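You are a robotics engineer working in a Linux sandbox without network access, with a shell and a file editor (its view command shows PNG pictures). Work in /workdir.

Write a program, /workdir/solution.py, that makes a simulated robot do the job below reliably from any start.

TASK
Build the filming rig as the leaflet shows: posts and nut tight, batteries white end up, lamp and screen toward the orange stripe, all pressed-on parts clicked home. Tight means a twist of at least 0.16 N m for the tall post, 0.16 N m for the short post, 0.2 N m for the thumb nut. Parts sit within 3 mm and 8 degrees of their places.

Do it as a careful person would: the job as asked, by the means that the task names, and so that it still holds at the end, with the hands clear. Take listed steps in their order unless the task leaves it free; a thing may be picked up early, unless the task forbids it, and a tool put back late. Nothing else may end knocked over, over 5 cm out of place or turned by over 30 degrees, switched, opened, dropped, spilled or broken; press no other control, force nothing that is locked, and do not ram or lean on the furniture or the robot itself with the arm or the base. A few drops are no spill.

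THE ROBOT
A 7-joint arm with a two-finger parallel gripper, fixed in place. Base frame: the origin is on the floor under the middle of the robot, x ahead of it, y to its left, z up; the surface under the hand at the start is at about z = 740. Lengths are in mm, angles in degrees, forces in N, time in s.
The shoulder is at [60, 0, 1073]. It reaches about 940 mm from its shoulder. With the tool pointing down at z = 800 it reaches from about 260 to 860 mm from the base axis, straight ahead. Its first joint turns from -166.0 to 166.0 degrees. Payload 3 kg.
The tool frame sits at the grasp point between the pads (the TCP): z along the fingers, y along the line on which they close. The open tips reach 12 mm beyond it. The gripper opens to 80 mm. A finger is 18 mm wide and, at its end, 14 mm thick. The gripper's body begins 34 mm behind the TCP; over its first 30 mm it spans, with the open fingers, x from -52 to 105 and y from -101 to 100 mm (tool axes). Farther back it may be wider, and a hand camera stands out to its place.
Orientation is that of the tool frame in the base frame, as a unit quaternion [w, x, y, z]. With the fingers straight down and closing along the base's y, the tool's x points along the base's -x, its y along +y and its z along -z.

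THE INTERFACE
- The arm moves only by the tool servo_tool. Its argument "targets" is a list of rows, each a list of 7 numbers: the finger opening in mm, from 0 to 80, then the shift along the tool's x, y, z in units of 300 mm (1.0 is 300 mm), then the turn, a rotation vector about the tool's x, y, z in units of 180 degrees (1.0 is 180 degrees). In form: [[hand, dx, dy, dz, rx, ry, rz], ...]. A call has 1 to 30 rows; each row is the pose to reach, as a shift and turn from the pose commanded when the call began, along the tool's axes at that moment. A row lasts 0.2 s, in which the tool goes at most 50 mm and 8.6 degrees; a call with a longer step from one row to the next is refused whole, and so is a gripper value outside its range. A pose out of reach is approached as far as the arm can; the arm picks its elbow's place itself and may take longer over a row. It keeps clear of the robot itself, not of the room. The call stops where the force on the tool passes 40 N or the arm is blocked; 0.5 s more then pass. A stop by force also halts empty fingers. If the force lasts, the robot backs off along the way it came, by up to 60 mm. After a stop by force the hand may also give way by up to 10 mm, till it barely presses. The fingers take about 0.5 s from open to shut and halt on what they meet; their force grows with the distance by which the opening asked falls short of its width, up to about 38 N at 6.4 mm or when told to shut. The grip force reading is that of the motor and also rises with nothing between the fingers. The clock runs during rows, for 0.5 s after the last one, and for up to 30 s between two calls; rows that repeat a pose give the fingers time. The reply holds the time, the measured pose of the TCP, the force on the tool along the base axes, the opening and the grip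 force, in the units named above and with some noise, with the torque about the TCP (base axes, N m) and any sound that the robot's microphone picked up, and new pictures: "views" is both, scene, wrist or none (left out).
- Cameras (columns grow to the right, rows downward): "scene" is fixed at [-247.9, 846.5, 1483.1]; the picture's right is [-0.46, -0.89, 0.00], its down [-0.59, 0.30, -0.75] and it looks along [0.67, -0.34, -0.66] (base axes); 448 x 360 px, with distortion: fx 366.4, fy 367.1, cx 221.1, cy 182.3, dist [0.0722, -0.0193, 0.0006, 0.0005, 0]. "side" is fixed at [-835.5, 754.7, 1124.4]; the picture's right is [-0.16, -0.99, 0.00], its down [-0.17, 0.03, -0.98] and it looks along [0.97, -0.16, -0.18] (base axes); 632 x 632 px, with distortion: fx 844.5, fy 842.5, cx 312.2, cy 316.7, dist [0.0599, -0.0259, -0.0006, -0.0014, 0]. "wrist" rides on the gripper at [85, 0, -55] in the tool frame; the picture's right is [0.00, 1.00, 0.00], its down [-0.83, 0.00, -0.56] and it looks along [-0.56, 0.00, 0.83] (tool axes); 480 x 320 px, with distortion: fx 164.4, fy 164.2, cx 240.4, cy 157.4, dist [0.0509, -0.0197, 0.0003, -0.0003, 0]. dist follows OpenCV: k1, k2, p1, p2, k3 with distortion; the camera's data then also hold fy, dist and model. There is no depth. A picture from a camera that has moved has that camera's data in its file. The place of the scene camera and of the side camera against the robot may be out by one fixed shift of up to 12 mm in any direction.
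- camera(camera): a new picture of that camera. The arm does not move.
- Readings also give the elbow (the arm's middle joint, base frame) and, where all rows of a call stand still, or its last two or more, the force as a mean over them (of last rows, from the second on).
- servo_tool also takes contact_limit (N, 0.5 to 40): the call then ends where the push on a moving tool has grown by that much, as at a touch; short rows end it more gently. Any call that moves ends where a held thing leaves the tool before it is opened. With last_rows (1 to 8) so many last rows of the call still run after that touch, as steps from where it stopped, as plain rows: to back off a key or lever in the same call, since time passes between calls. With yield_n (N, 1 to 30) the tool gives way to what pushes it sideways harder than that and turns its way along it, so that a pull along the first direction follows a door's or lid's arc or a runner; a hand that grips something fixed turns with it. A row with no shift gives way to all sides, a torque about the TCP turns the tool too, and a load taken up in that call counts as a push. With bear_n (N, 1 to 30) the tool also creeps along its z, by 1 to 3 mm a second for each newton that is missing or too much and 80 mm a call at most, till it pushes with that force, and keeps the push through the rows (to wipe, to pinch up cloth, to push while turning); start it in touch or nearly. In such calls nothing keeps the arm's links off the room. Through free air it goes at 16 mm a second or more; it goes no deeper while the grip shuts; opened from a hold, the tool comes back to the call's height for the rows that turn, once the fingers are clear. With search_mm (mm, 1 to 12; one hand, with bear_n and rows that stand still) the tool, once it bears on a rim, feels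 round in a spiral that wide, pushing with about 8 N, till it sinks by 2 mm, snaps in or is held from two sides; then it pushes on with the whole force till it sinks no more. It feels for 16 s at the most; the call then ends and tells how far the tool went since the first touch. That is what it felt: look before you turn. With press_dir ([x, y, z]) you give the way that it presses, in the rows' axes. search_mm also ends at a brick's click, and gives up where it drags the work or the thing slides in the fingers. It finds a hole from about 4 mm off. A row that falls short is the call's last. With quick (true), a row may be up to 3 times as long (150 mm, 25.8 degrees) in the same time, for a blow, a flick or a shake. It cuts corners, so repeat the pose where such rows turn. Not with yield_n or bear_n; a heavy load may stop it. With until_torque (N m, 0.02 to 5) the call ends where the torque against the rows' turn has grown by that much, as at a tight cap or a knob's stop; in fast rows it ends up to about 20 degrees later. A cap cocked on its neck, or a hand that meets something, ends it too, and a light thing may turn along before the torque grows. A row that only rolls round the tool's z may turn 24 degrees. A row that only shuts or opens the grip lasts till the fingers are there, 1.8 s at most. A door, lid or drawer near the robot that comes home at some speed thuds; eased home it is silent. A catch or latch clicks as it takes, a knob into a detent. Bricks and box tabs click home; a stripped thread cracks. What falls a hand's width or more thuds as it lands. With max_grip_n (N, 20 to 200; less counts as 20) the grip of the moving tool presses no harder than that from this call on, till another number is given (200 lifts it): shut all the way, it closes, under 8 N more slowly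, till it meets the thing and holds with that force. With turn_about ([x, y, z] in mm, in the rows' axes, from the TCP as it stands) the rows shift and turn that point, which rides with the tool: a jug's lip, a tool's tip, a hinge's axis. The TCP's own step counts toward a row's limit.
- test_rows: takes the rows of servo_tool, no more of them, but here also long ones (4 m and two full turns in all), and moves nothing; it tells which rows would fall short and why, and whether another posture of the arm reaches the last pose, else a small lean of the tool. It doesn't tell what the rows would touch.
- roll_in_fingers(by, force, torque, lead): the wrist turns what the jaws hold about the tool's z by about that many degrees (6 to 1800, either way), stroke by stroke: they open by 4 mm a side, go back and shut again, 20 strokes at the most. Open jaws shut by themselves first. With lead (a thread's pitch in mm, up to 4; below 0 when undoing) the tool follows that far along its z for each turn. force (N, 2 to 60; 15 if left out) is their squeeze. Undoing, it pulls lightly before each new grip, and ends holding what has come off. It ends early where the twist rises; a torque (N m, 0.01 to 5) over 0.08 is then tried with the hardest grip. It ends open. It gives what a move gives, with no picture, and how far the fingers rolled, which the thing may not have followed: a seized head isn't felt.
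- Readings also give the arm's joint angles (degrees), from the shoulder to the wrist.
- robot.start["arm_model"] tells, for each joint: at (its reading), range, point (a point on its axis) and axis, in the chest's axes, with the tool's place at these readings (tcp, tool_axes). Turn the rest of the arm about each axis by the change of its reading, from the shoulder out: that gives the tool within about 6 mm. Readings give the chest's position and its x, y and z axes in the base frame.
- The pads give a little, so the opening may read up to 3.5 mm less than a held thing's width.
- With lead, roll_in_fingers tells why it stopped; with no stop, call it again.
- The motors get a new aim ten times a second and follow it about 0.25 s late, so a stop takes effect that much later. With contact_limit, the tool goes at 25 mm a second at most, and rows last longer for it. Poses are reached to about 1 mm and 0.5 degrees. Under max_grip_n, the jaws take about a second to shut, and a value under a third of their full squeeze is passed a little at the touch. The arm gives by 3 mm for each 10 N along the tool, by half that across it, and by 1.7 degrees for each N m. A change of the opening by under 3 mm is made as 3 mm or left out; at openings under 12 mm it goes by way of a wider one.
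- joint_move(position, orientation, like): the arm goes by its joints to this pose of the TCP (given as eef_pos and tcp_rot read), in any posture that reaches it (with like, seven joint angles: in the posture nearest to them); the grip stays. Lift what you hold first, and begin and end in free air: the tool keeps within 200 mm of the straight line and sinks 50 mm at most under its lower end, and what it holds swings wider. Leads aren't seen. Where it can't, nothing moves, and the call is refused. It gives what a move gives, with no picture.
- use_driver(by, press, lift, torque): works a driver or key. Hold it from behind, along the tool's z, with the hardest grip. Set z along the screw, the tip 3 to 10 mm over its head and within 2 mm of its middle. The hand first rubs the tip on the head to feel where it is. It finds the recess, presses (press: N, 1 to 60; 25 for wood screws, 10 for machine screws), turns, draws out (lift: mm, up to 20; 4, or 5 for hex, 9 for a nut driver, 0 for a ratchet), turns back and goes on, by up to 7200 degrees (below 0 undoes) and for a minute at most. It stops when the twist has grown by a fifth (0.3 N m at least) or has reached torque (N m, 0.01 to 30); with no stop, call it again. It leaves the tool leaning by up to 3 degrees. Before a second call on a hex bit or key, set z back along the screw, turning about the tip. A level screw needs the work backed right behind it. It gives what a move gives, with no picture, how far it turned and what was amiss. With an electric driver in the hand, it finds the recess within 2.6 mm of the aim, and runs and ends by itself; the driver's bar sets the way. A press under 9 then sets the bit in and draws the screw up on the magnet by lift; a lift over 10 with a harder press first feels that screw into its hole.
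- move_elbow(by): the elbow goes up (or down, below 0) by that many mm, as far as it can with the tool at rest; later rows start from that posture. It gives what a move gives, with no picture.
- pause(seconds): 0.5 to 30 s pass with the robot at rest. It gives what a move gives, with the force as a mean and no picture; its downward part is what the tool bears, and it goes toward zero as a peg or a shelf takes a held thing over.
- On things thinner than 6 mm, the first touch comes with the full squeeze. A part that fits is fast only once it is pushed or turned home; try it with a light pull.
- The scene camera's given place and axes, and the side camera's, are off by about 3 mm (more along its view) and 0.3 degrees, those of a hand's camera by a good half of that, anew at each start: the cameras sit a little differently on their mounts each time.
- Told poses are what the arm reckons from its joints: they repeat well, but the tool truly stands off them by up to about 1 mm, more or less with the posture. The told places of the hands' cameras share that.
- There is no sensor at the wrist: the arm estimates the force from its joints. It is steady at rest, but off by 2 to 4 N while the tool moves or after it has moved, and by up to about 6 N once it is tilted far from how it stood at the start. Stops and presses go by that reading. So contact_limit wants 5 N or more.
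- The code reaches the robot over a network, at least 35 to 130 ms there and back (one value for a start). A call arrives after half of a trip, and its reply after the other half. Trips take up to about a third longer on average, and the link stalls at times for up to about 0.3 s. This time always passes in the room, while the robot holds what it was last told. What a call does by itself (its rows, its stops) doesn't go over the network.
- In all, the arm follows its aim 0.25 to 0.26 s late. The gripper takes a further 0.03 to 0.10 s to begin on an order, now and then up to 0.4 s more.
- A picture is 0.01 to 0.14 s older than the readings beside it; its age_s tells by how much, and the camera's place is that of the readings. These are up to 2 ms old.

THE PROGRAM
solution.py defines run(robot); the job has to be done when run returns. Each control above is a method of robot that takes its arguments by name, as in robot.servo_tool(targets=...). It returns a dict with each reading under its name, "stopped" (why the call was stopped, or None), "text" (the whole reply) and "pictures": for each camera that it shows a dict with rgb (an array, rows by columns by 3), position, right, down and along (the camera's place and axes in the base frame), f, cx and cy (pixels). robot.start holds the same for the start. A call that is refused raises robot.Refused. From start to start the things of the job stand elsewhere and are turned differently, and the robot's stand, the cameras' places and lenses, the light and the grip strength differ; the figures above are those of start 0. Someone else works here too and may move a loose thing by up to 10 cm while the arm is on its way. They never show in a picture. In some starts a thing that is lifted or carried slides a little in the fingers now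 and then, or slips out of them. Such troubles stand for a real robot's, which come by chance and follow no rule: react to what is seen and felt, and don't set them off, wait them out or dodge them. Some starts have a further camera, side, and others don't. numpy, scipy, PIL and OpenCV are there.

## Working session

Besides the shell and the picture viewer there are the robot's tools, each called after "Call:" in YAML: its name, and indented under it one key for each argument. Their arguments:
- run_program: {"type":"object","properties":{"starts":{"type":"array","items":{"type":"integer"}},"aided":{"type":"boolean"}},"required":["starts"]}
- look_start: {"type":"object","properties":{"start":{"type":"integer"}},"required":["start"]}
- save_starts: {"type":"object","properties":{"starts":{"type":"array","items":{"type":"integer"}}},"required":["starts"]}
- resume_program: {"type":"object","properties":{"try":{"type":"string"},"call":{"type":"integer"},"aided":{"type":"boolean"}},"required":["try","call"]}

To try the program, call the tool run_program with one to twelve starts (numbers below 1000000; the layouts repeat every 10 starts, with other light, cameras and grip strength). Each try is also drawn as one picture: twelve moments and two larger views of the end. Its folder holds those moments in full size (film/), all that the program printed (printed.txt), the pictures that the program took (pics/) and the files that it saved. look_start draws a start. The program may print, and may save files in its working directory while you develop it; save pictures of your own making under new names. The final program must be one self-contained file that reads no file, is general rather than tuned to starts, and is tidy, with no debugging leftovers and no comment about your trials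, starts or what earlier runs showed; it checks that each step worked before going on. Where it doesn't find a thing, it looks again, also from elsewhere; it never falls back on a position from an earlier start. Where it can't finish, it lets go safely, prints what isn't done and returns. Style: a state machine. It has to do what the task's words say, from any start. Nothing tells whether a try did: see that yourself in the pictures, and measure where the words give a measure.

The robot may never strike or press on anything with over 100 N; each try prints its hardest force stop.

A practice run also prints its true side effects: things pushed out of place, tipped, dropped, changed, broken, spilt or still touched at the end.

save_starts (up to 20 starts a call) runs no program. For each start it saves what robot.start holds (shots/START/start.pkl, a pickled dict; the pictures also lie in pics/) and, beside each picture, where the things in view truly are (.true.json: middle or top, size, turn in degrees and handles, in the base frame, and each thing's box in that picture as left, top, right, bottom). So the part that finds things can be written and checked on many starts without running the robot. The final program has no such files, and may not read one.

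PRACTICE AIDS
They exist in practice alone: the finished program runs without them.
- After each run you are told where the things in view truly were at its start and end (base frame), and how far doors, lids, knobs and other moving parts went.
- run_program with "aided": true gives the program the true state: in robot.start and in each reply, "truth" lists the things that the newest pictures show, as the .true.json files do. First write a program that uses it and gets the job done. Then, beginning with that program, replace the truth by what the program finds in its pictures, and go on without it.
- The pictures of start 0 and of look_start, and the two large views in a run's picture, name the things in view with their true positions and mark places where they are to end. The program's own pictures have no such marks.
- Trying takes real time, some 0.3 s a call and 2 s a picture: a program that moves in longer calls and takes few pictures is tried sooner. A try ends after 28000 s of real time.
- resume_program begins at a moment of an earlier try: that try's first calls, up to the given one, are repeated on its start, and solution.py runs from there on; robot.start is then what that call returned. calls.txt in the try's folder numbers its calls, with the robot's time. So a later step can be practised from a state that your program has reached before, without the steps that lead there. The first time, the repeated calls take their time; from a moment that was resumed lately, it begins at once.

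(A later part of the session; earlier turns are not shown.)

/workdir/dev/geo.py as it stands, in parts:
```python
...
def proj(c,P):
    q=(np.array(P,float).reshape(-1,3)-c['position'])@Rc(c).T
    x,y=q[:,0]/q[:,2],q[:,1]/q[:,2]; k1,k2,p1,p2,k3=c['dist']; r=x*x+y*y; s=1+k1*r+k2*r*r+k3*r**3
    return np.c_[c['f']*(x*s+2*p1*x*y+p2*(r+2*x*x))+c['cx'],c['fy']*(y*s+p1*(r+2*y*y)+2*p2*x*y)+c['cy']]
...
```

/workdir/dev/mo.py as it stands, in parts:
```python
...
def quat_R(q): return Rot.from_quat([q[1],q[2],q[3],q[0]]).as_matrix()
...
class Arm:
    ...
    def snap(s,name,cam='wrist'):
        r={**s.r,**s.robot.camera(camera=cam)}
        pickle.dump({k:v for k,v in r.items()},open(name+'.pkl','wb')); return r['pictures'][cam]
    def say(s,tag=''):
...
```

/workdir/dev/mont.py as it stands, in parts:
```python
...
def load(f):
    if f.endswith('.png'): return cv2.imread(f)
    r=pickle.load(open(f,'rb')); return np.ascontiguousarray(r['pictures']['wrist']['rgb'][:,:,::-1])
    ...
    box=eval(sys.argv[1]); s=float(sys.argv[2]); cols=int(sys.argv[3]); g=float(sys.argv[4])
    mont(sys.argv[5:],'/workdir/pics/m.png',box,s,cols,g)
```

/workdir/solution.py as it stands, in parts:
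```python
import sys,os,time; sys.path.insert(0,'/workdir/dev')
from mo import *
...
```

View /workdir/pics/a.png

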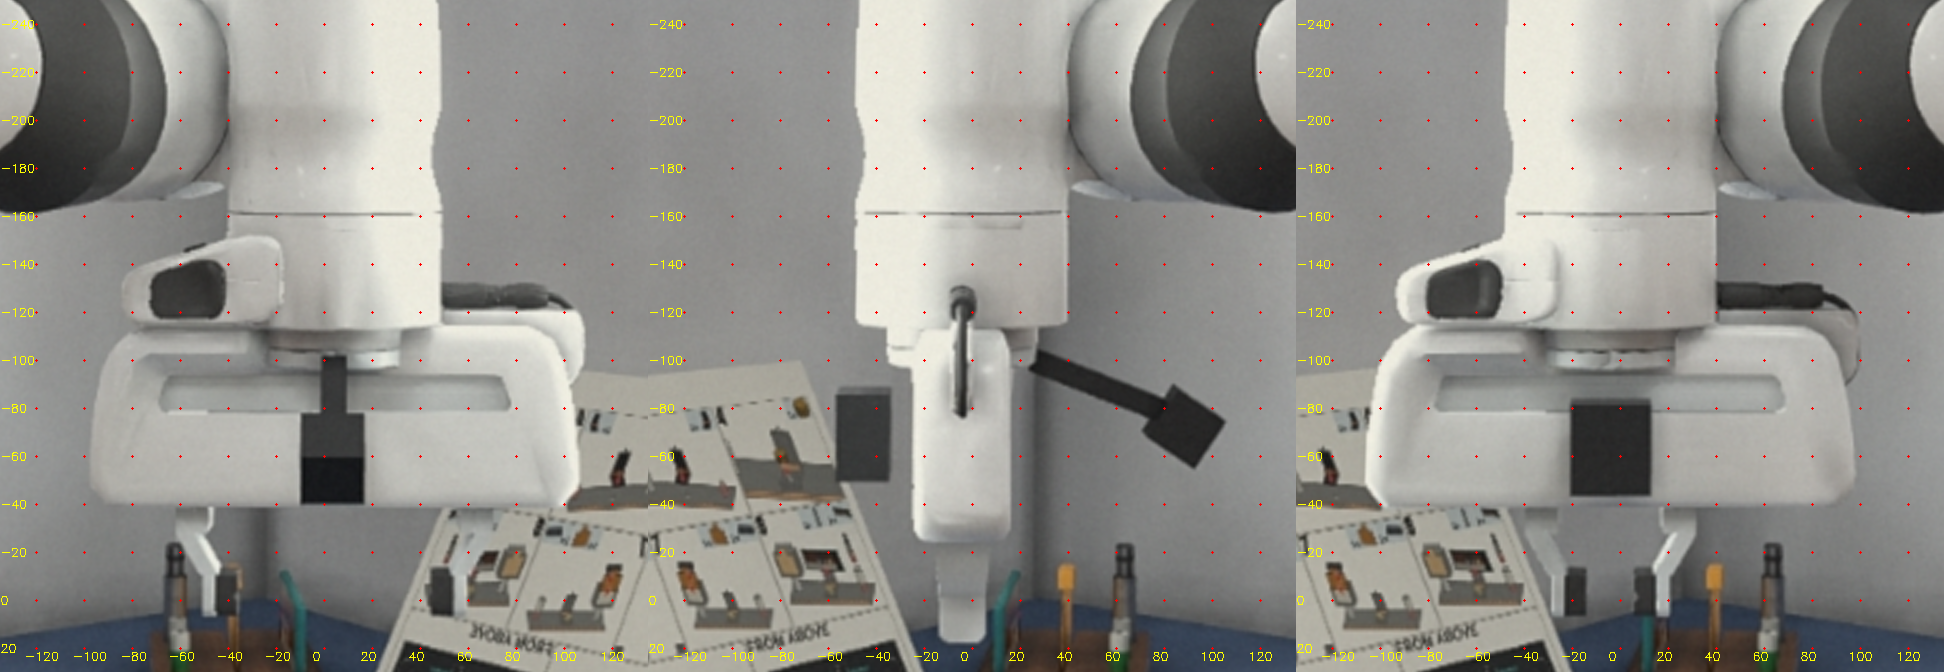

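```bash
cd /workdir; mkdir -p src; cat > src/a_geometry.py <<'E'
"""Builds the filming rig with a 7-joint arm and its hand camera.

Lengths are in mm, angles in degrees. A pose is a 4 x 4 matrix in the robot's base frame.
"""
import itertools
from dataclasses import dataclass, field

import cv2
import numpy as np
from scipy.spatial.transform import Rotation

# ---------------------------------------------------------------- geometry

X, Y, Z = np.eye(3)


def pose(position=(0, 0, 0), rotation=None):
    matrix = np.eye(4)
    matrix[:3, 3] = position
    if rotation is not None:
        matrix[:3, :3] = rotation
    return matrix


def turn(axis, degrees):
    return Rotation.from_rotvec(np.asarray(axis, float) * degrees, degrees=True).as_matrix()


def upright(x=0, y=0, z=0, yaw=0):
    return pose((x, y, z), turn(Z, yaw))


def twist(vector):
    """The pose of a small shift and turn, given as six numbers."""
    return pose(vector[:3], turn(vector[3:], 1))


def inverse(matrix):
    return pose(-matrix[:3, :3].T @ matrix[:3, 3], matrix[:3, :3].T)


def apply(matrix, points):
    return np.asarray(points, float) @ matrix[:3, :3].T + matrix[:3, 3]


def shifted(matrix, shift):
    return pose(shift) @ matrix


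def unit(vectors):
    return vectors / np.maximum(np.linalg.norm(vectors, axis=-1, keepdims=True), 1e-9)


def wrap(angle, period=360):
    return (angle + period / 2) % period - period / 2


def direction(degrees):
    return np.array([np.cos(np.radians(degrees)), np.sin(np.radians(degrees)), 0.0])


def angle_of(vector):
    return float(np.degrees(np.arctan2(vector[1], vector[0])))


def yaw_of(matrix):
    return angle_of((matrix[0, 0] + matrix[1, 1], matrix[1, 0] - matrix[0, 1]))


def tilt_of(matrix):
    return float(np.degrees(np.arccos(np.clip(matrix[2, 2], -1, 1))))


def distance(a, b):
    return float(np.linalg.norm(a[:3, 3] - b[:3, 3]))


@dataclass(frozen=True)
class Solid:
    """A box, or a cylinder along z, with its colour. A flat one is a mark on a face."""
    low: tuple
    high: tuple
    round: bool = False
    colour: str = "dark"
    facing: tuple = None


def box(x, y, z, colour="dark", facing=None):
    """x, y and z are ranges; a single number is a width about zero."""
    spans = [(-s / 2, s / 2) if np.isscalar(s) else s for s in (x, y, z)]
    return Solid(*zip(*spans), False, colour, facing)


def rod(diameter, z, colour="dark", at=(0, 0), facing=None):
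    r = diameter / 2
    return Solid((at[0] - r, at[1] - r, z[0]), (at[0] + r, at[1] + r, z[1]), True, colour, facing)


class Shape:
    """A rigid thing made of solids, with sample points along its edges."""

    def __init__(self, *solids, spacing=2.5):
        self.solids = solids
        self.spacing = spacing
        bodies = [s for s in solids if s.facing is None]
        low, high = np.array([s.low for s in bodies], float), np.array([s.high for s in bodies], float)
        self.middles, self.halves = (low + high) / 2, (high - low) / 2
        self.round = np.array([s.round for s in bodies])
        self.low, self.high = low.min(0), high.max(0)
        self.middle = (self.low + self.high) / 2
        self.radius = np.linalg.norm(self.high - self.low) / 2
        self.edges = self._edges()

    def gap(self, points):
        """The signed distance of each point from the shape."""
        offsets = np.asarray(points, float)[:, None] - self.middles
        out = np.abs(offsets) - self.halves
        if self.round.any():
            out[:, self.round, 0] = np.hypot(*offsets[:, self.round, :2].T).T - self.halves[self.round, 0]
            out[:, self.round, 1] = -1e3
        return (np.linalg.norm(np.maximum(out, 0), axis=2) + np.minimum(out.max(2), 0)).min(1)

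    def hits(self, origin, rays, shrink=0.0):
        """For each ray and solid, the multiple of the ray at which it enters; inf if it misses."""
        start, halves = origin - self.middles, self.halves - shrink
        rays = np.where(np.abs(rays) < 1e-9, 1e-9, rays)[:, None]
        first, second = (-halves - start) / rays, (halves - start) / rays
        enter, leave = np.minimum(first, second).max(2), np.maximum(first, second).min(2)
        if self.round.any():
            a = (rays[..., :2] ** 2).sum(2)
            b = (rays[..., :2] * start[:, :2]).sum(2)
            square = b * b - a * ((start[:, :2] ** 2).sum(1) - halves[:, 0] ** 2)
            root = np.sqrt(np.maximum(square, 0))
            enter = np.where(self.round, np.maximum(enter, (-b - root) / a), enter)
            leave = np.where(self.round, np.minimum(leave, (-b + root) / a), leave)
        return np.where((enter < leave) & (enter > 0), enter, np.inf)

    def hides(self, origin, points, shrink=0.25):
        return self.hits(origin, points - origin, shrink).min(1) < 1

    def _fractions(self, length):
        count = int(np.clip(length / self.spacing + 0.37, 1, 40))
        return (np.arange(count) + 0.5) / count

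    def _edges(self):
        """Rows of point, tangent and the normals of the two faces that meet there."""
        rows = []
        for solid in self.solids:
            low, high = np.array(solid.low, float), np.array(solid.high, float)
            middle, half = (low + high) / 2, (high - low) / 2
            found = []
            if solid.round:
                for share in self._fractions(2.5 * np.pi * half[0]):
                    out = direction(360 * share)
                    found += [(middle + out * half[0] + Z * half[2] * side, np.cross(Z, out), out, Z * side)
                              for side in ((1,) if solid.facing else (1, -1))]
            else:
                for along, (a, b) in zip(range(3), ((1, 2), (2, 0), (0, 1))):
                    sides = [(1,) if half[k] == 0 else (1, -1) for k in (a, b)]
                    for sa, sb in itertools.product(*sides) if half[along] else ():
                        axis, na, nb = np.eye(3)[along], np.eye(3)[a] * sa, np.eye(3)[b] * sb
                        found += [(middle + (na + nb + axis * (2 * share - 1)) * half, axis, na, nb)
                                  for share in self._fractions(2 * half[along])]
            found = np.array(found)
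            if solid.facing:
                found[:, 2] = found[:, 3] = solid.facing
            elif not any(s.colour != solid.colour for s in self.solids if s.facing is None and self._touch(s, solid)):
                point, _, na, nb = found.transpose(1, 0, 2)
                covered = [self.gap(point + 0.3 * (na * i + nb * j)) < 0 for i, j in ((1, -1), (-1, 1), (1, 1))]
                found = found[np.sum(covered, axis=0) % 2 == 0]
            rows.append(found)
        return np.concatenate(rows)

    @staticmethod
    def _touch(a, b):
        return np.all(np.minimum(a.high, b.high) >= np.maximum(a.low, b.low))

    def outline(self, eye):
        """Points and tangents of the edges that can be seen from eye."""
        point, tangent, na, nb = self.edges.transpose(1, 0, 2)
        sight = unit(eye - point)
        faces = np.maximum((na * sight).sum(1), (nb * sight).sum(1)) > 0.03
        points, tangents = [point[faces]], [tangent[faces]]
        for middle, half in zip(self.middles[self.round], self.halves[self.round]):
            toward = eye[:2] - middle[:2]
            if np.hypot(*toward) > half[0] * 1.05:
                spread = np.degrees(np.arccos(half[0] / np.hypot(*toward)))
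                heights = np.outer(2 * self._fractions(2 * half[2]) - 1, Z * half[2])
                for side in (spread, -spread):
                    points.append(middle + direction(angle_of(toward) + side) * half[0] + heights)
                    tangents.append(np.tile(Z, (len(heights), 1)))
        points, tangents = np.concatenate(points), np.concatenate(tangents)
        return points, tangents, ~self.hides(eye, points)
E
cat > dev/fit0.py <<'E'
import sys,pickle,glob; sys.path.insert(0,'/workdir/dev')
exec(open('/workdir/src/a_geometry.py').read())
from mo import quat_R
from scipy.optimize import least_squares
def fingers(w):
    h=w/2
    return Shape(box(22,(h-2,h+16),(-10,14)),box(22,(-h-16,-h+2),(-10,14)),box(24,(h+4,h+26),(-36,-10)),box(24,(-h-26,-h-4),(-36,-10)),box(42,206,(-110,-33)),spacing=50)
class V:
    def __init__(s,f):
        r=pickle.load(open(f,'rb')); c=s.c=r['pictures']['wrist']; s.name=f.split('/')[-1][:-4]
        Rm=Rotation.from_matrix(np.array([c['right'],c['down'],c['along']]).T).as_matrix()
        s.told=pose(c['position'],Rm); s.rgb=c['rgb']; s.im=cv2.GaussianBlur(c['rgb'].astype(np.float32),(0,0),.7)
        s.tool=pose(r['eef_pos'],quat_R(r['tcp_rot'])); s.f=fingers(r['width'])
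    def px(s,q):
        c=s.c;x,y=q[:,0]/q[:,2],q[:,1]/q[:,2]; k1,k2,p1,p2,k3=c['dist']; r=x*x+y*y; k=1+k1*r+k2*r*r
        return np.c_[c['f']*(x*k+2*p1*x*y+p2*(r+2*x*x))+c['cx'],c['fy']*(y*k+p1*(r+2*y*y)+2*p2*x*y)+c['cy']]
def geom(v,shape,P,eye):
    cam=v.told@eye; M=inverse(cam)@P; o=inverse(M)[:3,3]
    pts,tan,vis=shape.outline(o); q=apply(M,pts)
    vis&=(q[:,2]>20)&(np.hypot(q[:,0],q[:,1])<1.7*q[:,2])
    uv=v.px(q); t=unit(v.px(apply(M,pts+tan*.1))-uv); n=np.c_[-t[:,1],t[:,0]]
    vis&=(uv[:,0]>6)&(uv[:,0]<473)&(uv[:,1]>6)&(uv[:,1]<313)
    Tm=inverse(v.tool); vis&=~v.f.hides(apply(Tm,cam[:3,3]),apply(Tm@P,pts))
    return uv,n,t,vis
def measure(v,uv,n,t,L):
    s=np.arange(-L-1,L+1.01,.5)
    G=uv[:,None,None]+n[:,None,None]*s[None,:,None,None]+t[:,None,None]*np.array([-1.,0,1])[None,None,:,None]
    G=G.reshape(len(uv),-1,2).astype(np.float32)
    pr=cv2.remap(v.im,G[...,0],G[...,1],cv2.INTER_CUBIC).reshape(len(uv),len(s),3,3).mean(2)
    g=np.linalg.norm(pr[:,2:]-pr[:,:-2],axis=2); s=s[1:-1]
    pk=(g[:,1:-1]>=g[:,:-2])&(g[:,1:-1]>g[:,2:]); sc=np.where(pk,np.sqrt(g[:,1:-1])*np.exp(-(s[1:-1]/L)**2),0)
    i=sc.argmax(1)+1;k=np.arange(len(uv)); a,b,c=g[k,i-1],g[k,i],g[k,i+1]
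    d=s[i]+.25*(a-c)/np.minimum(a-2*b+c,-1e-6)
    return d,np.where(sc.max(1)>0,np.clip((b-5)/15,0,1),0)
def fit(items,par,free,Ls=(4,3,2,1.5,1.5)):
    # items: list of (views, shapefn(par), posefn(par))
    par=dict(par)
    eyef=lambda p:twist(np.array([p['e%d'%i] for i in range(6)]))
    for L in Ls:
        def allgeom(p): 
            out=[]
            for vs,sf,pf in items:
                sh=sf(p);P=pf(p); out+=[geom(v,sh,P,eyef(p)) for v in vs]
            return out
        g0=allgeom(par); vs=[v for it in items for v in it[0]]
        ms=[measure(v,g[0][g[3]],g[1][g[3]],g[2][g[3]],L) if g[3].any() else (np.zeros(0),np.zeros(0)) for v,g in zip(vs,g0)]
        d=np.concatenate([m[0] for m in ms]);w=np.concatenate([m[1] for m in ms])
        J=[]
        for k in free:
            for h in (1e-4,-1e-4):
                p=dict(par);p[k]+=h; g1=allgeom(p)
                if all(len(a[0])==len(b[0]) for a,b in zip(g0,g1)): break
            J.append(np.concatenate([(((b[0]-a[0])*a[1]).sum(1))[a[3]]/h if len(a[0])==len(b[0]) else np.zeros(a[3].sum()) for a,b in zip(g0,g1)]))
        J=np.array(J).T; x=np.zeros(len(free))
        for it in range(8):
            r=d-J@x; W=w/(1+(r/(L*.3))**2); H=J.T@(J*W[:,None])+np.eye(len(free))*.02; x=np.linalg.solve(H,J.T@(W*d))
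        for k,dx in zip(free,x): par[k]+=dx
    sd=np.sqrt(np.diag(np.linalg.inv(H)))*.5
    print('rms %.2f n %d |'%(np.sqrt((W*r*r).sum()/W.sum()),W.sum()),' '.join('%s=%.2f(%.2f)'%(k,par[k],s) for k,s in zip(free,sd)))
    return par
def draw(items,par,out='/workdir/pics/m.png',size=380,cols=5,g=.7):
    eye=twist(np.array([par['e%d'%i] for i in range(6)])); ims=[]
    for vs,sf,pf in items:
        for v in vs:
            uv,n,t,vis=geom(v,sf(par),pf(par),eye)
            if not vis.any(): continue
            u=uv[vis]; c=(u.min(0)+u.max(0))/2; s=size/((u.max(0)-u.min(0)).max()+16)
            A=np.array([[s,0,size/2-s*c[0]],[0,s,size/2-s*c[1]]]); im=cv2.warpAffine(np.ascontiguousarray(v.rgb[:,:,::-1]),A,(size,size),flags=cv2.INTER_CUBIC)
            im=(255*(im/255.)**g).astype(np.uint8)
            for p in (u-c)*s+size/2: cv2.circle(im,(int(round(p[0])),int(round(p[1]))),1,(255,0,255),-1)
            cv2.putText(im,v.name,(3,14),0,.45,(0,255,255)); ims.append(im)
    while len(ims)%cols: ims.append(ims[0]*0)
    cv2.imwrite(out,np.vstack([np.hstack(ims[i:i+cols]) for i in range(0,len(ims),cols)]))
def views(*pats): return [V(f) for p in pats for f in sorted(glob.glob('/workdir/runs/'+p+'.pkl'))]
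P4=lambda p:upright(p['x'],p['y'],p['z'],p['yaw'])
E
cat > dev/f1.py <<'E'
from fit0 import *
par={'e%d'%i:0. for i in range(6)}
par.update(x=660,y=150,z=740,yaw=-90,h=11,sx=135,sy=14,sh=13,sd=8,cy=-28,bw=12,bh=11,st=6,l=330,w=120,ch=23)
def plate(p):
    h=p['h']
    return Shape(box(p['l'],p['w'],(2,h)),box(p['l']-2,(-60.5,-60+p['st']),(2,h+.4),'orange'),rod(p['sd'],(h,h+p['sh']),'steel',(p['sx'],p['sy'])),rod(p['sd'],(h,h+p['sh']),'steel',(-p['sx'],p['sy'])),
       box(p['bw'],(p['cy']-p['bw']/2,p['cy']+p['bw']/2),(h,h+p['bh']),'steel'),rod(p['sd'],(h+p['bh'],h+p['ch']),'steel',(0,p['cy'])))
it=[(views('008_start7/plate_*','006_start7/stud*'),plate,P4)]
par=fit(it,par,['x','y','z','yaw']+['e%d'%i for i in range(6)],(5,4,3,2))
par=fit(it,par,['x','y','z','yaw','sx','sy','sh','sd','cy','bw','bh','st','l','w','ch']+['e%d'%i for i in range(6)],(5,4,3,2,1.5))
draw([(views('008_start7/plate_0_0','006_start7/studC_70','006_start7/studR_0'),plate,P4)],par,size=640,cols=3)
E
cd dev; time python3 f1.py
```

```text
rms 0.57 n 1548 | x=660.48(0.03) y=150.76(0.03) z=740.24(0.11) yaw=-90.28(0.01) e0=1.43(0.05) e1=0.82(0.09) e2=-4.03(0.09) e3=-0.09(0.02) e4=-0.02(0.01) e5=0.03(0.01)
rms 0.33 n 2025 | x=660.66(0.04) y=150.52(0.03) z=740.44(0.09) yaw=-90.18(0.01) sx=135.12(0.06) sy=9.99(0.05) sh=11.87(0.10) sd=7.14(0.05) cy=-25.33(0.07) bw=12.76(0.13) bh=10.37(0.11) st=7.47(0.03) l=328.58(0.10) w=118.35(0.13) ch=23.19(0.19) e0=1.35(0.05) e1=1.44(0.08) e2=-2.79(0.10) e3=-0.03(0.01) e4=-0.02(0.01) e5=-0.11(0.01)
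real	0m5.769s
user	0m6.133s
sys	0m0.211s
```

View /workdir/pics/m.png

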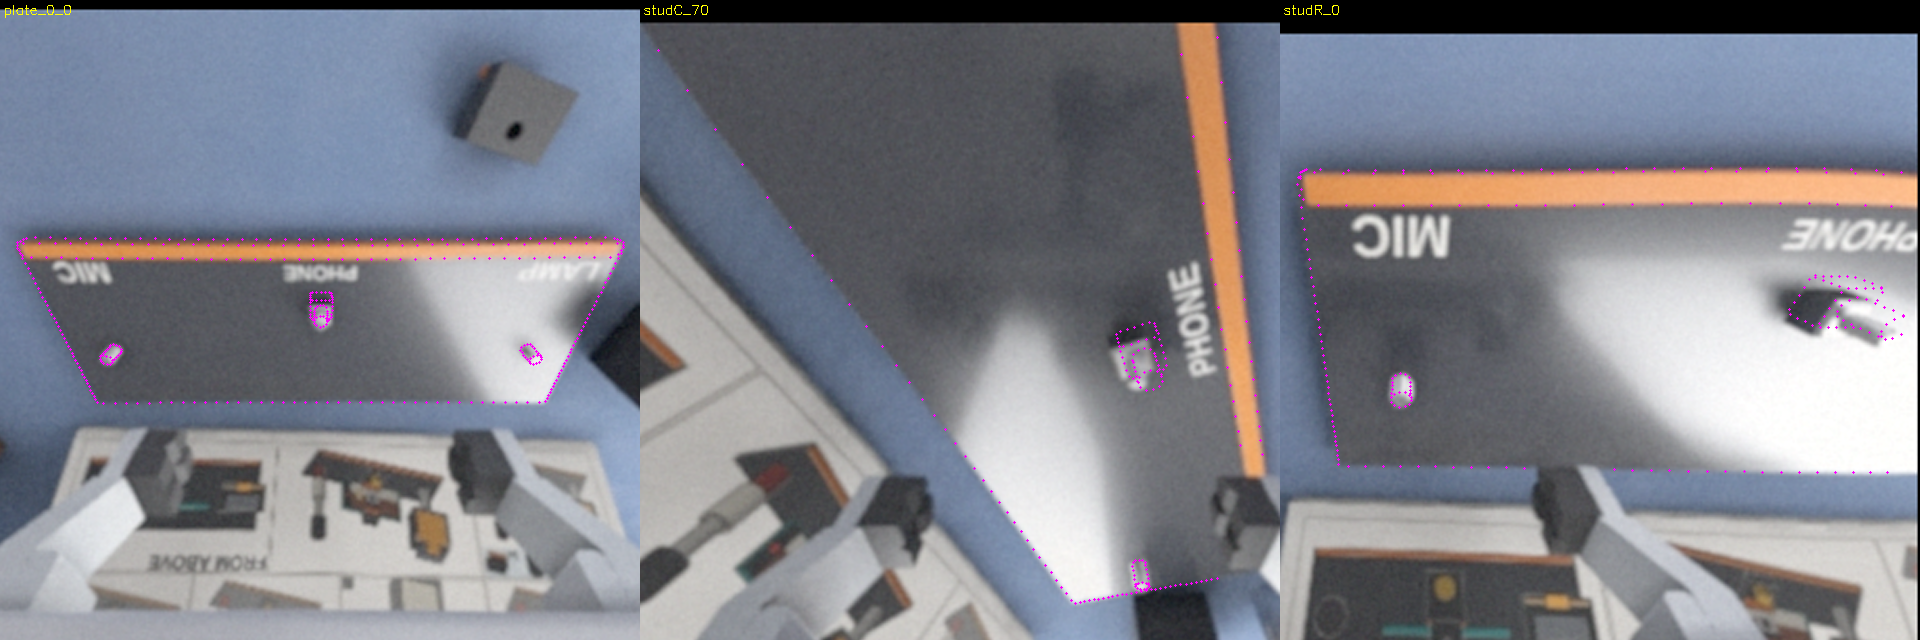

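```bash
cd /workdir/dev; cat > f1.py <<'E'
from fit0 import *
E=['e%d'%i for i in range(6)]; XY=['x','y','yaw']
par=dict(zip(E,[1.35,1.44,-2.79,0,0,-.1]))
par.update(x=660.6,y=150.5,z=740,yaw=-90.2,h=11,sx=135,sy=10,sh=12,sd=7,cy=-21,bw=12,bh=11,st=7.4,l=329,w=119,ch=23,lo=3,so=60.3,sz=.4)
def plate(p):
    h=p['h']
    return Shape(box(p['l'],p['w'],(p['lo'],h)),box(p['l']-1,(-p['so'],-60+p['st']),(p['lo']-.01,h+p['sz']),'orange'),rod(p['sd'],(h,h+p['sh']),'steel',(p['sx'],p['sy'])),rod(p['sd'],(h,h+p['sh']),'steel',(-p['sx'],p['sy'])),
       box(p['bw'],(p['cy']-p['bw']/2,p['cy']+p['bw']/2),(h,h+p['bh']),'steel'),rod(p['sd'],(h+p['bh'],h+p['ch']),'steel',(0,p['cy'])))
it=[(views('008_start7/plate_*','006_start7/stud*'),plate,P4)]
par=fit(it,par,['x','y','z','yaw','sx','sy','sh','sd','cy','bw','bh','st','l','w','ch','lo','so','sz']+E,(3,2,2,1.5,1.5))
eye={k:par[k] for k in E}; show=[]
def go(name,fn,p0,free,pats,Ls=(4,3,2,1.5,1.5)):
    p=dict(eye);p.update(p0); p['z']=p0.get('z',par['z']); it=[(views(*pats),fn,P4)]; print(name)
    p=fit(it,p,[k for k in XY if k in free.split()],(5,3)); p=fit(it,p,free.split(),Ls)
    show.append((it[0][0][:2]+it[0][0][-1:],lambda q:fn(p),lambda q:P4(p))); return p
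def lamp(p):
    w,h,b,f=p['w']/2,p['h'],p['b'],p['f']
    return Shape(box(2*w,(f,b),(0,h)),box((w-p['rw'],w),(p['rf'],f),(0,p['rh'])),box((-w,p['rw']-w),(p['rf'],f),(0,p['rh'])),box((p['rw']-w,w-p['rw']),(p['rf'],f),(0,p['sill'])),
      rod(p['d'],(h,h),at=(p['hx'],p['hy']),facing=Z),rod(p['d'],(h,h),at=(-p['hx'],p['hy']),facing=Z),box(p['pw'],(f,f),(p['p0'],p['p1']),facing=-Y))
go('lamp',lamp,dict(x=675,y=383,yaw=-106,w=84,h=75,b=24,f=-13,rf=-24,rw=4,rh=74,sill=3,d=15,hx=16,hy=9,pw=72,p0=5,p1=71),'x y yaw w h f rf rw rh sill d hx hy pw p0 p1',['006_start7/lamp_*','006_start7/tall*','008_start7/lampl_1'])
def cradle(p):
    return Shape(box(p['w'],(p['f'],36),(0,p['bh'])),box(p['w'],(p['bf'],36),(p['bh'],p['h'])),box(p['lw'],(p['l0'],p['l1']),(p['bh'],p['lh']),'orange'),rod(p['pd'],(p['h'],p['ph']),'steel',(0,p['py'])),
      box(p['s'],(p['sy']-p['s']/2,p['sy']+p['s']/2),(p['bh'],p['bh']),facing=Z))
go('cradle',cradle,dict(x=604,y=525,yaw=-86,w=44,f=-36,bh=12,bf=28,h=84,lw=43,l0=14,l1=18,lh=24,pd=6,ph=96,py=32,s=13,sy=-18),'x y yaw w f bh bf h lw l0 l1 lh pd ph py s sy',['006_start7/cradle_*','008_start7/cradlel_0'])
def clamp(p):
    return Shape(box(p['w'],(p['f'],14),(p['lo'],p['h'])),box(p['lw'],(p['l0'],p['l1']),(0,p['lo']),'orange'),box(p['w'],(p['b0'],14),(0,p['lo'])),rod(p['d'],(p['h'],p['h']),at=(0,p['hy']),facing=Z))
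go('clamp',clamp,dict(x=542,y=236,yaw=-107,w=36,f=-14,lo=8,h=22,lw=35,l0=-14,l1=-10,b0=10,d=6.5,hy=5),'x y yaw w f lo h lw l0 l1 d hy',['006_start7/clamp_*','008_start7/clampl_0'])
go('cover',lambda p:Shape(box(p['l'],p['w'],(0,p['h']))),dict(x=497,y=347,yaw=-123,l=60,w=24,h=18),'x y yaw l w h',['006_start7/cover_*'])
post=lambda p:Shape(rod(p['d'],(0,p['h'])),rod(p['sd'],(p['h'],p['sh'])))
go('short',post,dict(x=386,y=18,yaw=0,d=26,h=35,sd=12,sh=48),'x y d h sd sh',['006_start7/short_*','008_start7/shortl_0'])
go('tall',post,dict(x=602,y=363,yaw=0,d=26,h=60,sd=12,sh=73),'x y d h sd sh',['006_start7/tall_*','006_start7/lamp_-16','006_start7/lamp_74'])
go('nut',lambda p:Shape(rod(p['d'],(0,p['h']))),dict(x=475,y=265,yaw=0,d=25,h=19),'x y d h',['006_start7/nut_*','008_start7/nutl_0'])
go('wind',lambda p:Shape(rod(p['d'],(0,p['h']))),dict(x=410,y=-151,yaw=0,d=38,h=42),'x y d h',['006_start7/wind_*','008_start7/windl_0'])
go('holder',lambda p:Shape(rod(p['d'],(0,p['h'])),rod(p['i'],(p['h'],p['h']),facing=Z)),dict(x=536,y=-109,yaw=0,d=32,h=45,i=21),'x y d h i',['006_start7/holder_*','008_start7/holderl_0'])
draw(show[:4]+show[4:5]+show[7:8],par,size=320,cols=6)
E
python3 f1.py
```

```text
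rms 0.29 n 1969 | x=660.06(0.04) y=150.68(0.03) z=740.43(0.10) yaw=-90.18(0.01) sx=135.34(0.06) sy=10.49(0.06) sh=11.71(0.12) sd=7.33(0.06) cy=-21.55(0.06) bw=11.97(0.08) bh=10.43(0.12) st=8.14(3.54) l=329.19(0.10) w=120.31(0.09) ch=21.19(0.13) lo=11.03(0.11) so=60.16(0.05) sz=0.03(0.11) e0=1.36(0.06) e1=1.59(0.08) e2=-3.39(0.10) e3=0.00(0.02) e4=-0.01(0.02) e5=-0.11(0.01)
lampTraceback (most recent call last):
  File "/workdir/dev/f1.py", line 20, in <module>
    go('lamp',lamp,dict(x=675,y=383,yaw=-106,w=84,h=75,b=24,f=-13,rf=-24,rw=4,rh=74,sill=3,d=15,hx=16,hy=9,pw=72,p0=5,p1=71),'x y yaw w h f rf rw rh sill d hx hy pw p0 p1',['006_start7/lamp_*','006_start7/tall*','008_start7/lampl_1'])
    ~~^^^^^^^^^^^^^^^^^^^^^^^^^^^^^^^^^^^^^^^^^^^^^^^^^^^^^^^^^^^^^^^^^^^^^^^^^^^^^^^^^^^^^^^^^^^^^^^^^^^^^^^^^^^^^^^^^^^^^^^^^^^^^^^^^^^^^^^^^^^^^^^^^^^^^^^^^^^^^^^^^^^^^^^^^^^^^^^^^^^^^^^^^^^^^^^^^^^^^^^^^^^^^^^^^^^^^^^^^^^^^^^^^^^^
  File "/workdir/dev/f1.py", line 14, in go
    p=fit(it,p,[k for k in XY if k in free.split()],(5,3)); p=fit(it,p,free.split(),Ls)
  File "/workdir/dev/fit0.py", line 45, in fit
    g0=allgeom(par); vs=[v for it in items for v in it[0]]
  File "/workdir/dev/fit0.py", line 43, in allgeom
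    sh=sf(p);P=pf(p); out+=[geom(v,sh,P,eyef(p)) for v in vs]
  File "/workdir/dev/f1.py", line 18, in lamp
    return Shape(box(2*w,(f,b),(0,h)),box((w-p['rw'],w),(p['rf'],f),(0,p['rh'])),box((-w,p['rw']-w),(p['rf'],f),(0,p['rh'])),box((p['rw']-w,w-p['rw']),(p['rf'],f),(0,p['sill'])),
      rod(p['d'],(h,h),at=(p['hx'],p['hy']),facing=Z),rod(p['d'],(h,h),at=(-p['hx'],p['hy']),facing=Z),box(p['pw'],(f,f),(p['p0'],p['p1']),facing=-Y))
  File "<string>", line 112, in __init__
  File "<string>", line 156, in _edges
ValueError: The truth value of an array with more than one element is ambiguous. Use a.any() or a.all()
```

View /workdir/pics/m.png

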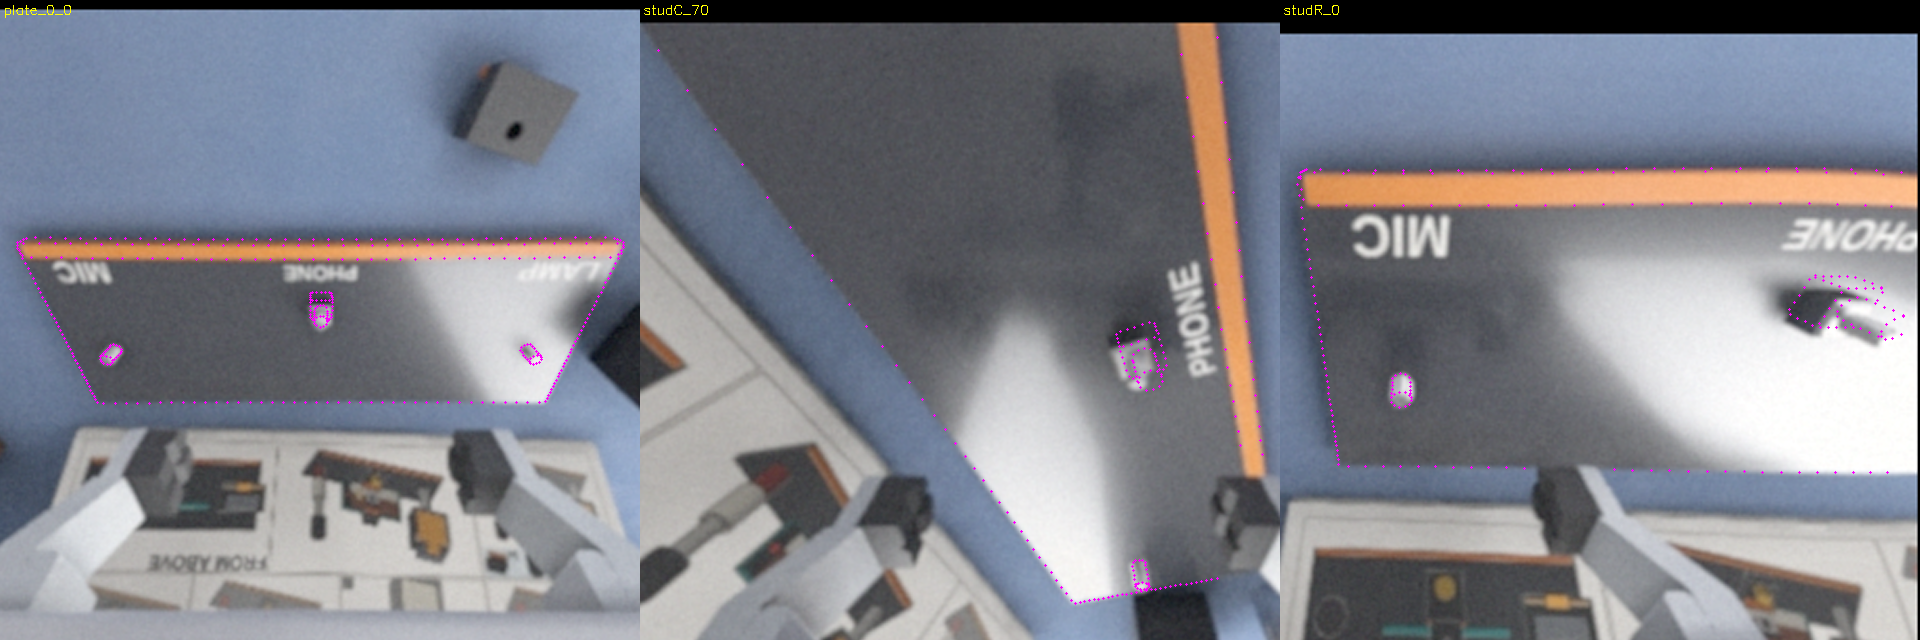

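```bash
cd /workdir/dev; sed -i 's/((1,) if solid.facing else (1, -1))/((1, -1) if solid.facing is None else (1,))/; s/            if solid.facing:/            if solid.facing is not None:/' ../src/a_geometry.py; sed -i "s/'ch','lo','so'/'ch','so'/" f1.py; python3 f1.py
```

```text
rms 0.33 n 2620 | x=659.91(0.03) y=150.55(0.03) z=740.75(0.08) yaw=-90.19(0.01) sx=135.18(0.05) sy=10.70(0.05) sh=11.53(0.10) sd=7.14(0.05) cy=-21.28(0.05) bw=11.92(0.07) bh=9.91(0.09) st=8.15(0.04) l=328.72(0.10) w=119.66(0.07) ch=20.89(0.12) so=59.83(0.04) sz=-0.12(0.07) e0=1.37(0.04) e1=1.41(0.07) e2=-3.10(0.09) e3=-0.06(0.01) e4=-0.02(0.01) e5=-0.10(0.01)
lamp
rms 0.88 n 1281 | x=674.92(0.02) y=383.71(0.02) yaw=-106.65(0.04)
rms 0.30 n 1530 | x=675.53(0.04) y=383.31(0.02) yaw=-105.64(0.04) w=83.36(0.06) h=75.30(0.04) f=-16.06(0.05) rf=-22.86(0.05) rw=6.93(0.06) rh=75.46(0.20) sill=7.95(0.18) d=13.98(0.07) hx=15.95(0.05) hy=8.31(0.06) pw=69.99(0.15) p0=8.16(0.18) p1=71.85(0.08)
cradle
rms 0.62 n 1071 | x=605.01(0.02) y=524.92(0.03) yaw=-86.72(0.05)
rms 0.31 n 1014 | x=604.39(0.04) y=524.91(0.04) yaw=-86.56(0.05) w=43.05(0.07) f=-34.88(0.07) bh=11.63(0.09) bf=28.90(0.06) h=83.38(0.07) lw=42.60(0.23) l0=14.95(0.08) l1=19.52(0.09) lh=23.57(0.20) pd=5.75(0.12) ph=94.95(0.14) py=32.38(0.09) s=12.29(0.14) sy=-18.72(0.10)
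clamp
rms 0.51 n 397 | x=542.88(0.02) y=235.43(0.03) yaw=-107.51(0.11)
rms 0.29 n 369 | x=542.50(0.05) y=235.49(0.03) yaw=-107.36(0.12) w=35.37(0.07) f=-13.60(0.07) lo=8.87(0.14) h=22.02(0.05) lw=35.50(0.20) l0=-13.49(0.07) l1=-9.32(0.15) d=6.27(0.11) hy=5.23(0.09)
cover
rms 0.53 n 192 | x=497.75(0.04) y=347.10(0.04) yaw=-123.43(0.09)
rms 0.34 n 166 | x=497.76(0.05) y=347.12(0.05) yaw=-123.40(0.10) l=59.62(0.12) w=23.44(0.06) h=17.82(0.09)
short
rms 0.63 n 208 | x=385.79(0.04) y=17.96(0.04)
rms 0.39 n 169 | x=386.01(0.05) y=18.18(0.05) d=26.18(0.07) h=32.79(0.12) sd=11.78(0.12) sh=47.36(0.15)
tall
rms 0.79 n 213 | x=602.84(0.03) y=363.10(0.04)
rms 0.45 n 165 | x=603.24(0.04) y=362.98(0.04) d=25.42(0.07) h=58.62(0.11) sd=10.17(0.09) sh=73.12(0.12)
nut
rms 0.79 n 107 | x=475.50(0.06) y=264.83(0.05)
rms 0.36 n 111 | x=476.34(0.07) y=265.10(0.05) d=24.77(0.08) h=17.25(0.10)
wind
rms 0.70 n 137 | x=409.89(0.05) y=-150.97(0.05)
rms 0.24 n 157 | x=409.79(0.05) y=-150.96(0.05) d=37.46(0.07) h=38.50(0.13)
holder
rms 0.55 n 216 | x=536.29(0.04) y=-108.99(0.03)
rms 0.29 n 205 | x=536.29(0.04) y=-109.00(0.04) d=32.02(0.07) h=45.28(0.08) i=22.80(0.09)
```

View /workdir/pics/m.png

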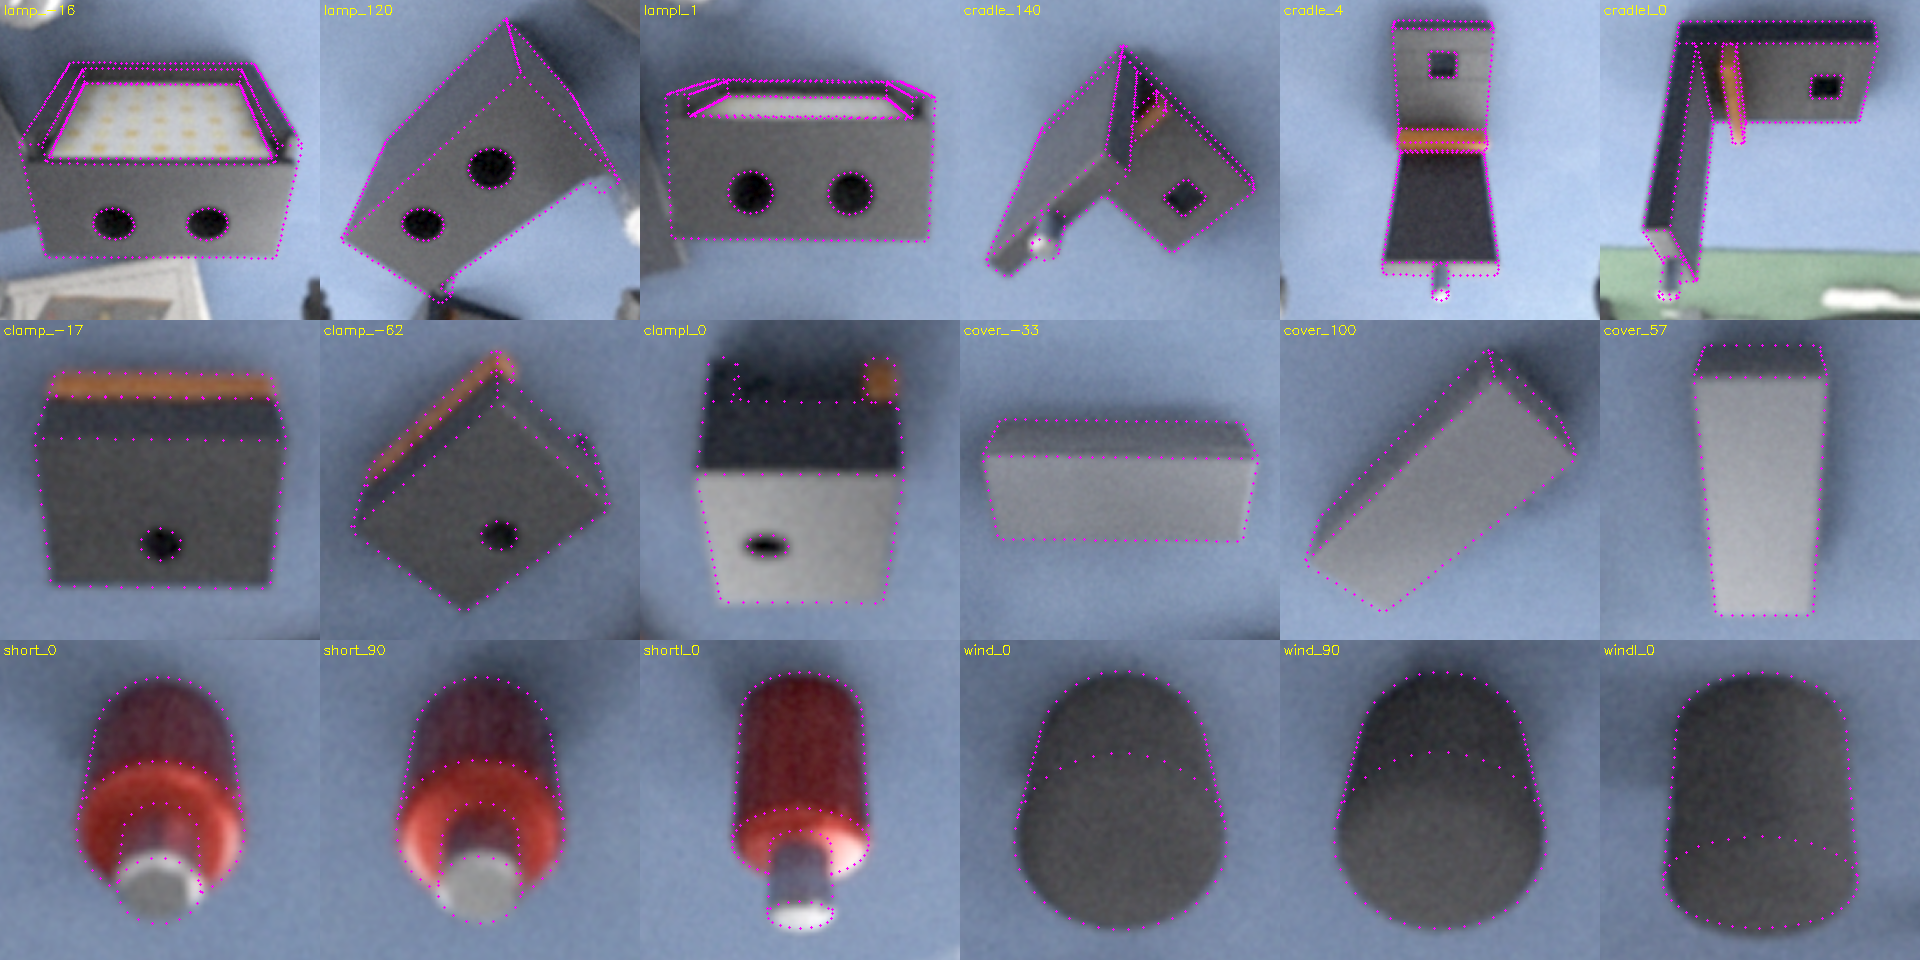

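```bash
cd /workdir/dev; cat > f2.py <<'E'
from fit0 import *
E=['e%d'%i for i in range(6)]; XY=['x','y','yaw']
p=dict(zip(E,[1.37,1.41,-3.1,-.06,-.02,-.1]))
p.update(x=763,y=-219,z=740.6,yaw=-59,l=170,w=130,h=24,b1=-60,b2=-10,by=-45,bh=54,bg=42,mx=50,my=-45,mh=105,mb=78,md=20,hd=18,fw=76,ft=3,fh=76,tw=24,tt=12,th=94,t0=76,fy=0,fx=0,px=0,py=48,pl=147,pt=8,ph=77)
def block(p):
    S=[box(p['l'],p['w'],(0,p['h']),'wood')]
    for b in ('b1','b2'): S+=[rod(14,(p['h'],p['bg']),'green',(p[b],p['by'])),rod(14,(p['bg'],p['bh']),'white',(p[b],p['by']))]
    S+=[rod(p['md'],(p['h'],p['mb']),'steel',(p['mx'],p['my'])),rod(p['hd'],(p['mb'],p['mh']),'dark',(p['mx'],p['my']))]
    sp=lambda c,w:(p[c]-p[w]/2,p[c]+p[w]/2)
    S+=[box(sp('fx','fw'),sp('fy','ft'),(p['h'],p['fh']),'amber'),box(sp('fx','tw'),sp('fy','tt'),(p['t0'],p['th']),'amber'),box(sp('px','pl'),sp('py','pt'),(p['h'],p['ph']),'teal')]
    return Shape(*S)
it=[(views('006_start7/block_*','008_start7/blockl_*'),block,P4)]
p=fit(it,p,XY,(4,3)); p=fit(it,p,[k for k in p if k not in E+['z']],(4,3,2,2,1.5,1.5))
draw(it,p,size=480,cols=4)
E
python3 f2.py
```

```text
rms 0.65 n 2156 | x=763.33(0.01) y=-218.71(0.02) yaw=-58.76(0.02)
rms 0.34 n 1982 | x=763.61(0.07) y=-218.76(0.07) yaw=-58.73(0.03) l=170.54(0.14) w=130.19(0.15) h=23.52(0.07) b1=-60.19(0.07) b2=-10.17(0.08) by=-45.19(0.08) bh=55.19(0.06) bg=41.90(0.07) mx=49.69(0.09) my=-45.02(0.10) mh=103.76(0.09) mb=78.07(0.12) md=19.64(0.14) hd=15.96(0.10) fw=76.11(0.10) ft=3.62(0.07) fh=74.12(0.07) tw=25.50(0.12) tt=11.93(0.09) th=93.80(0.06) t0=79.37(0.12) fy=0.02(0.08) fx=-0.17(0.08) px=-1.35(0.10) py=48.04(0.08) pl=143.46(0.13) pt=9.35(0.06) ph=74.88(0.06)
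```

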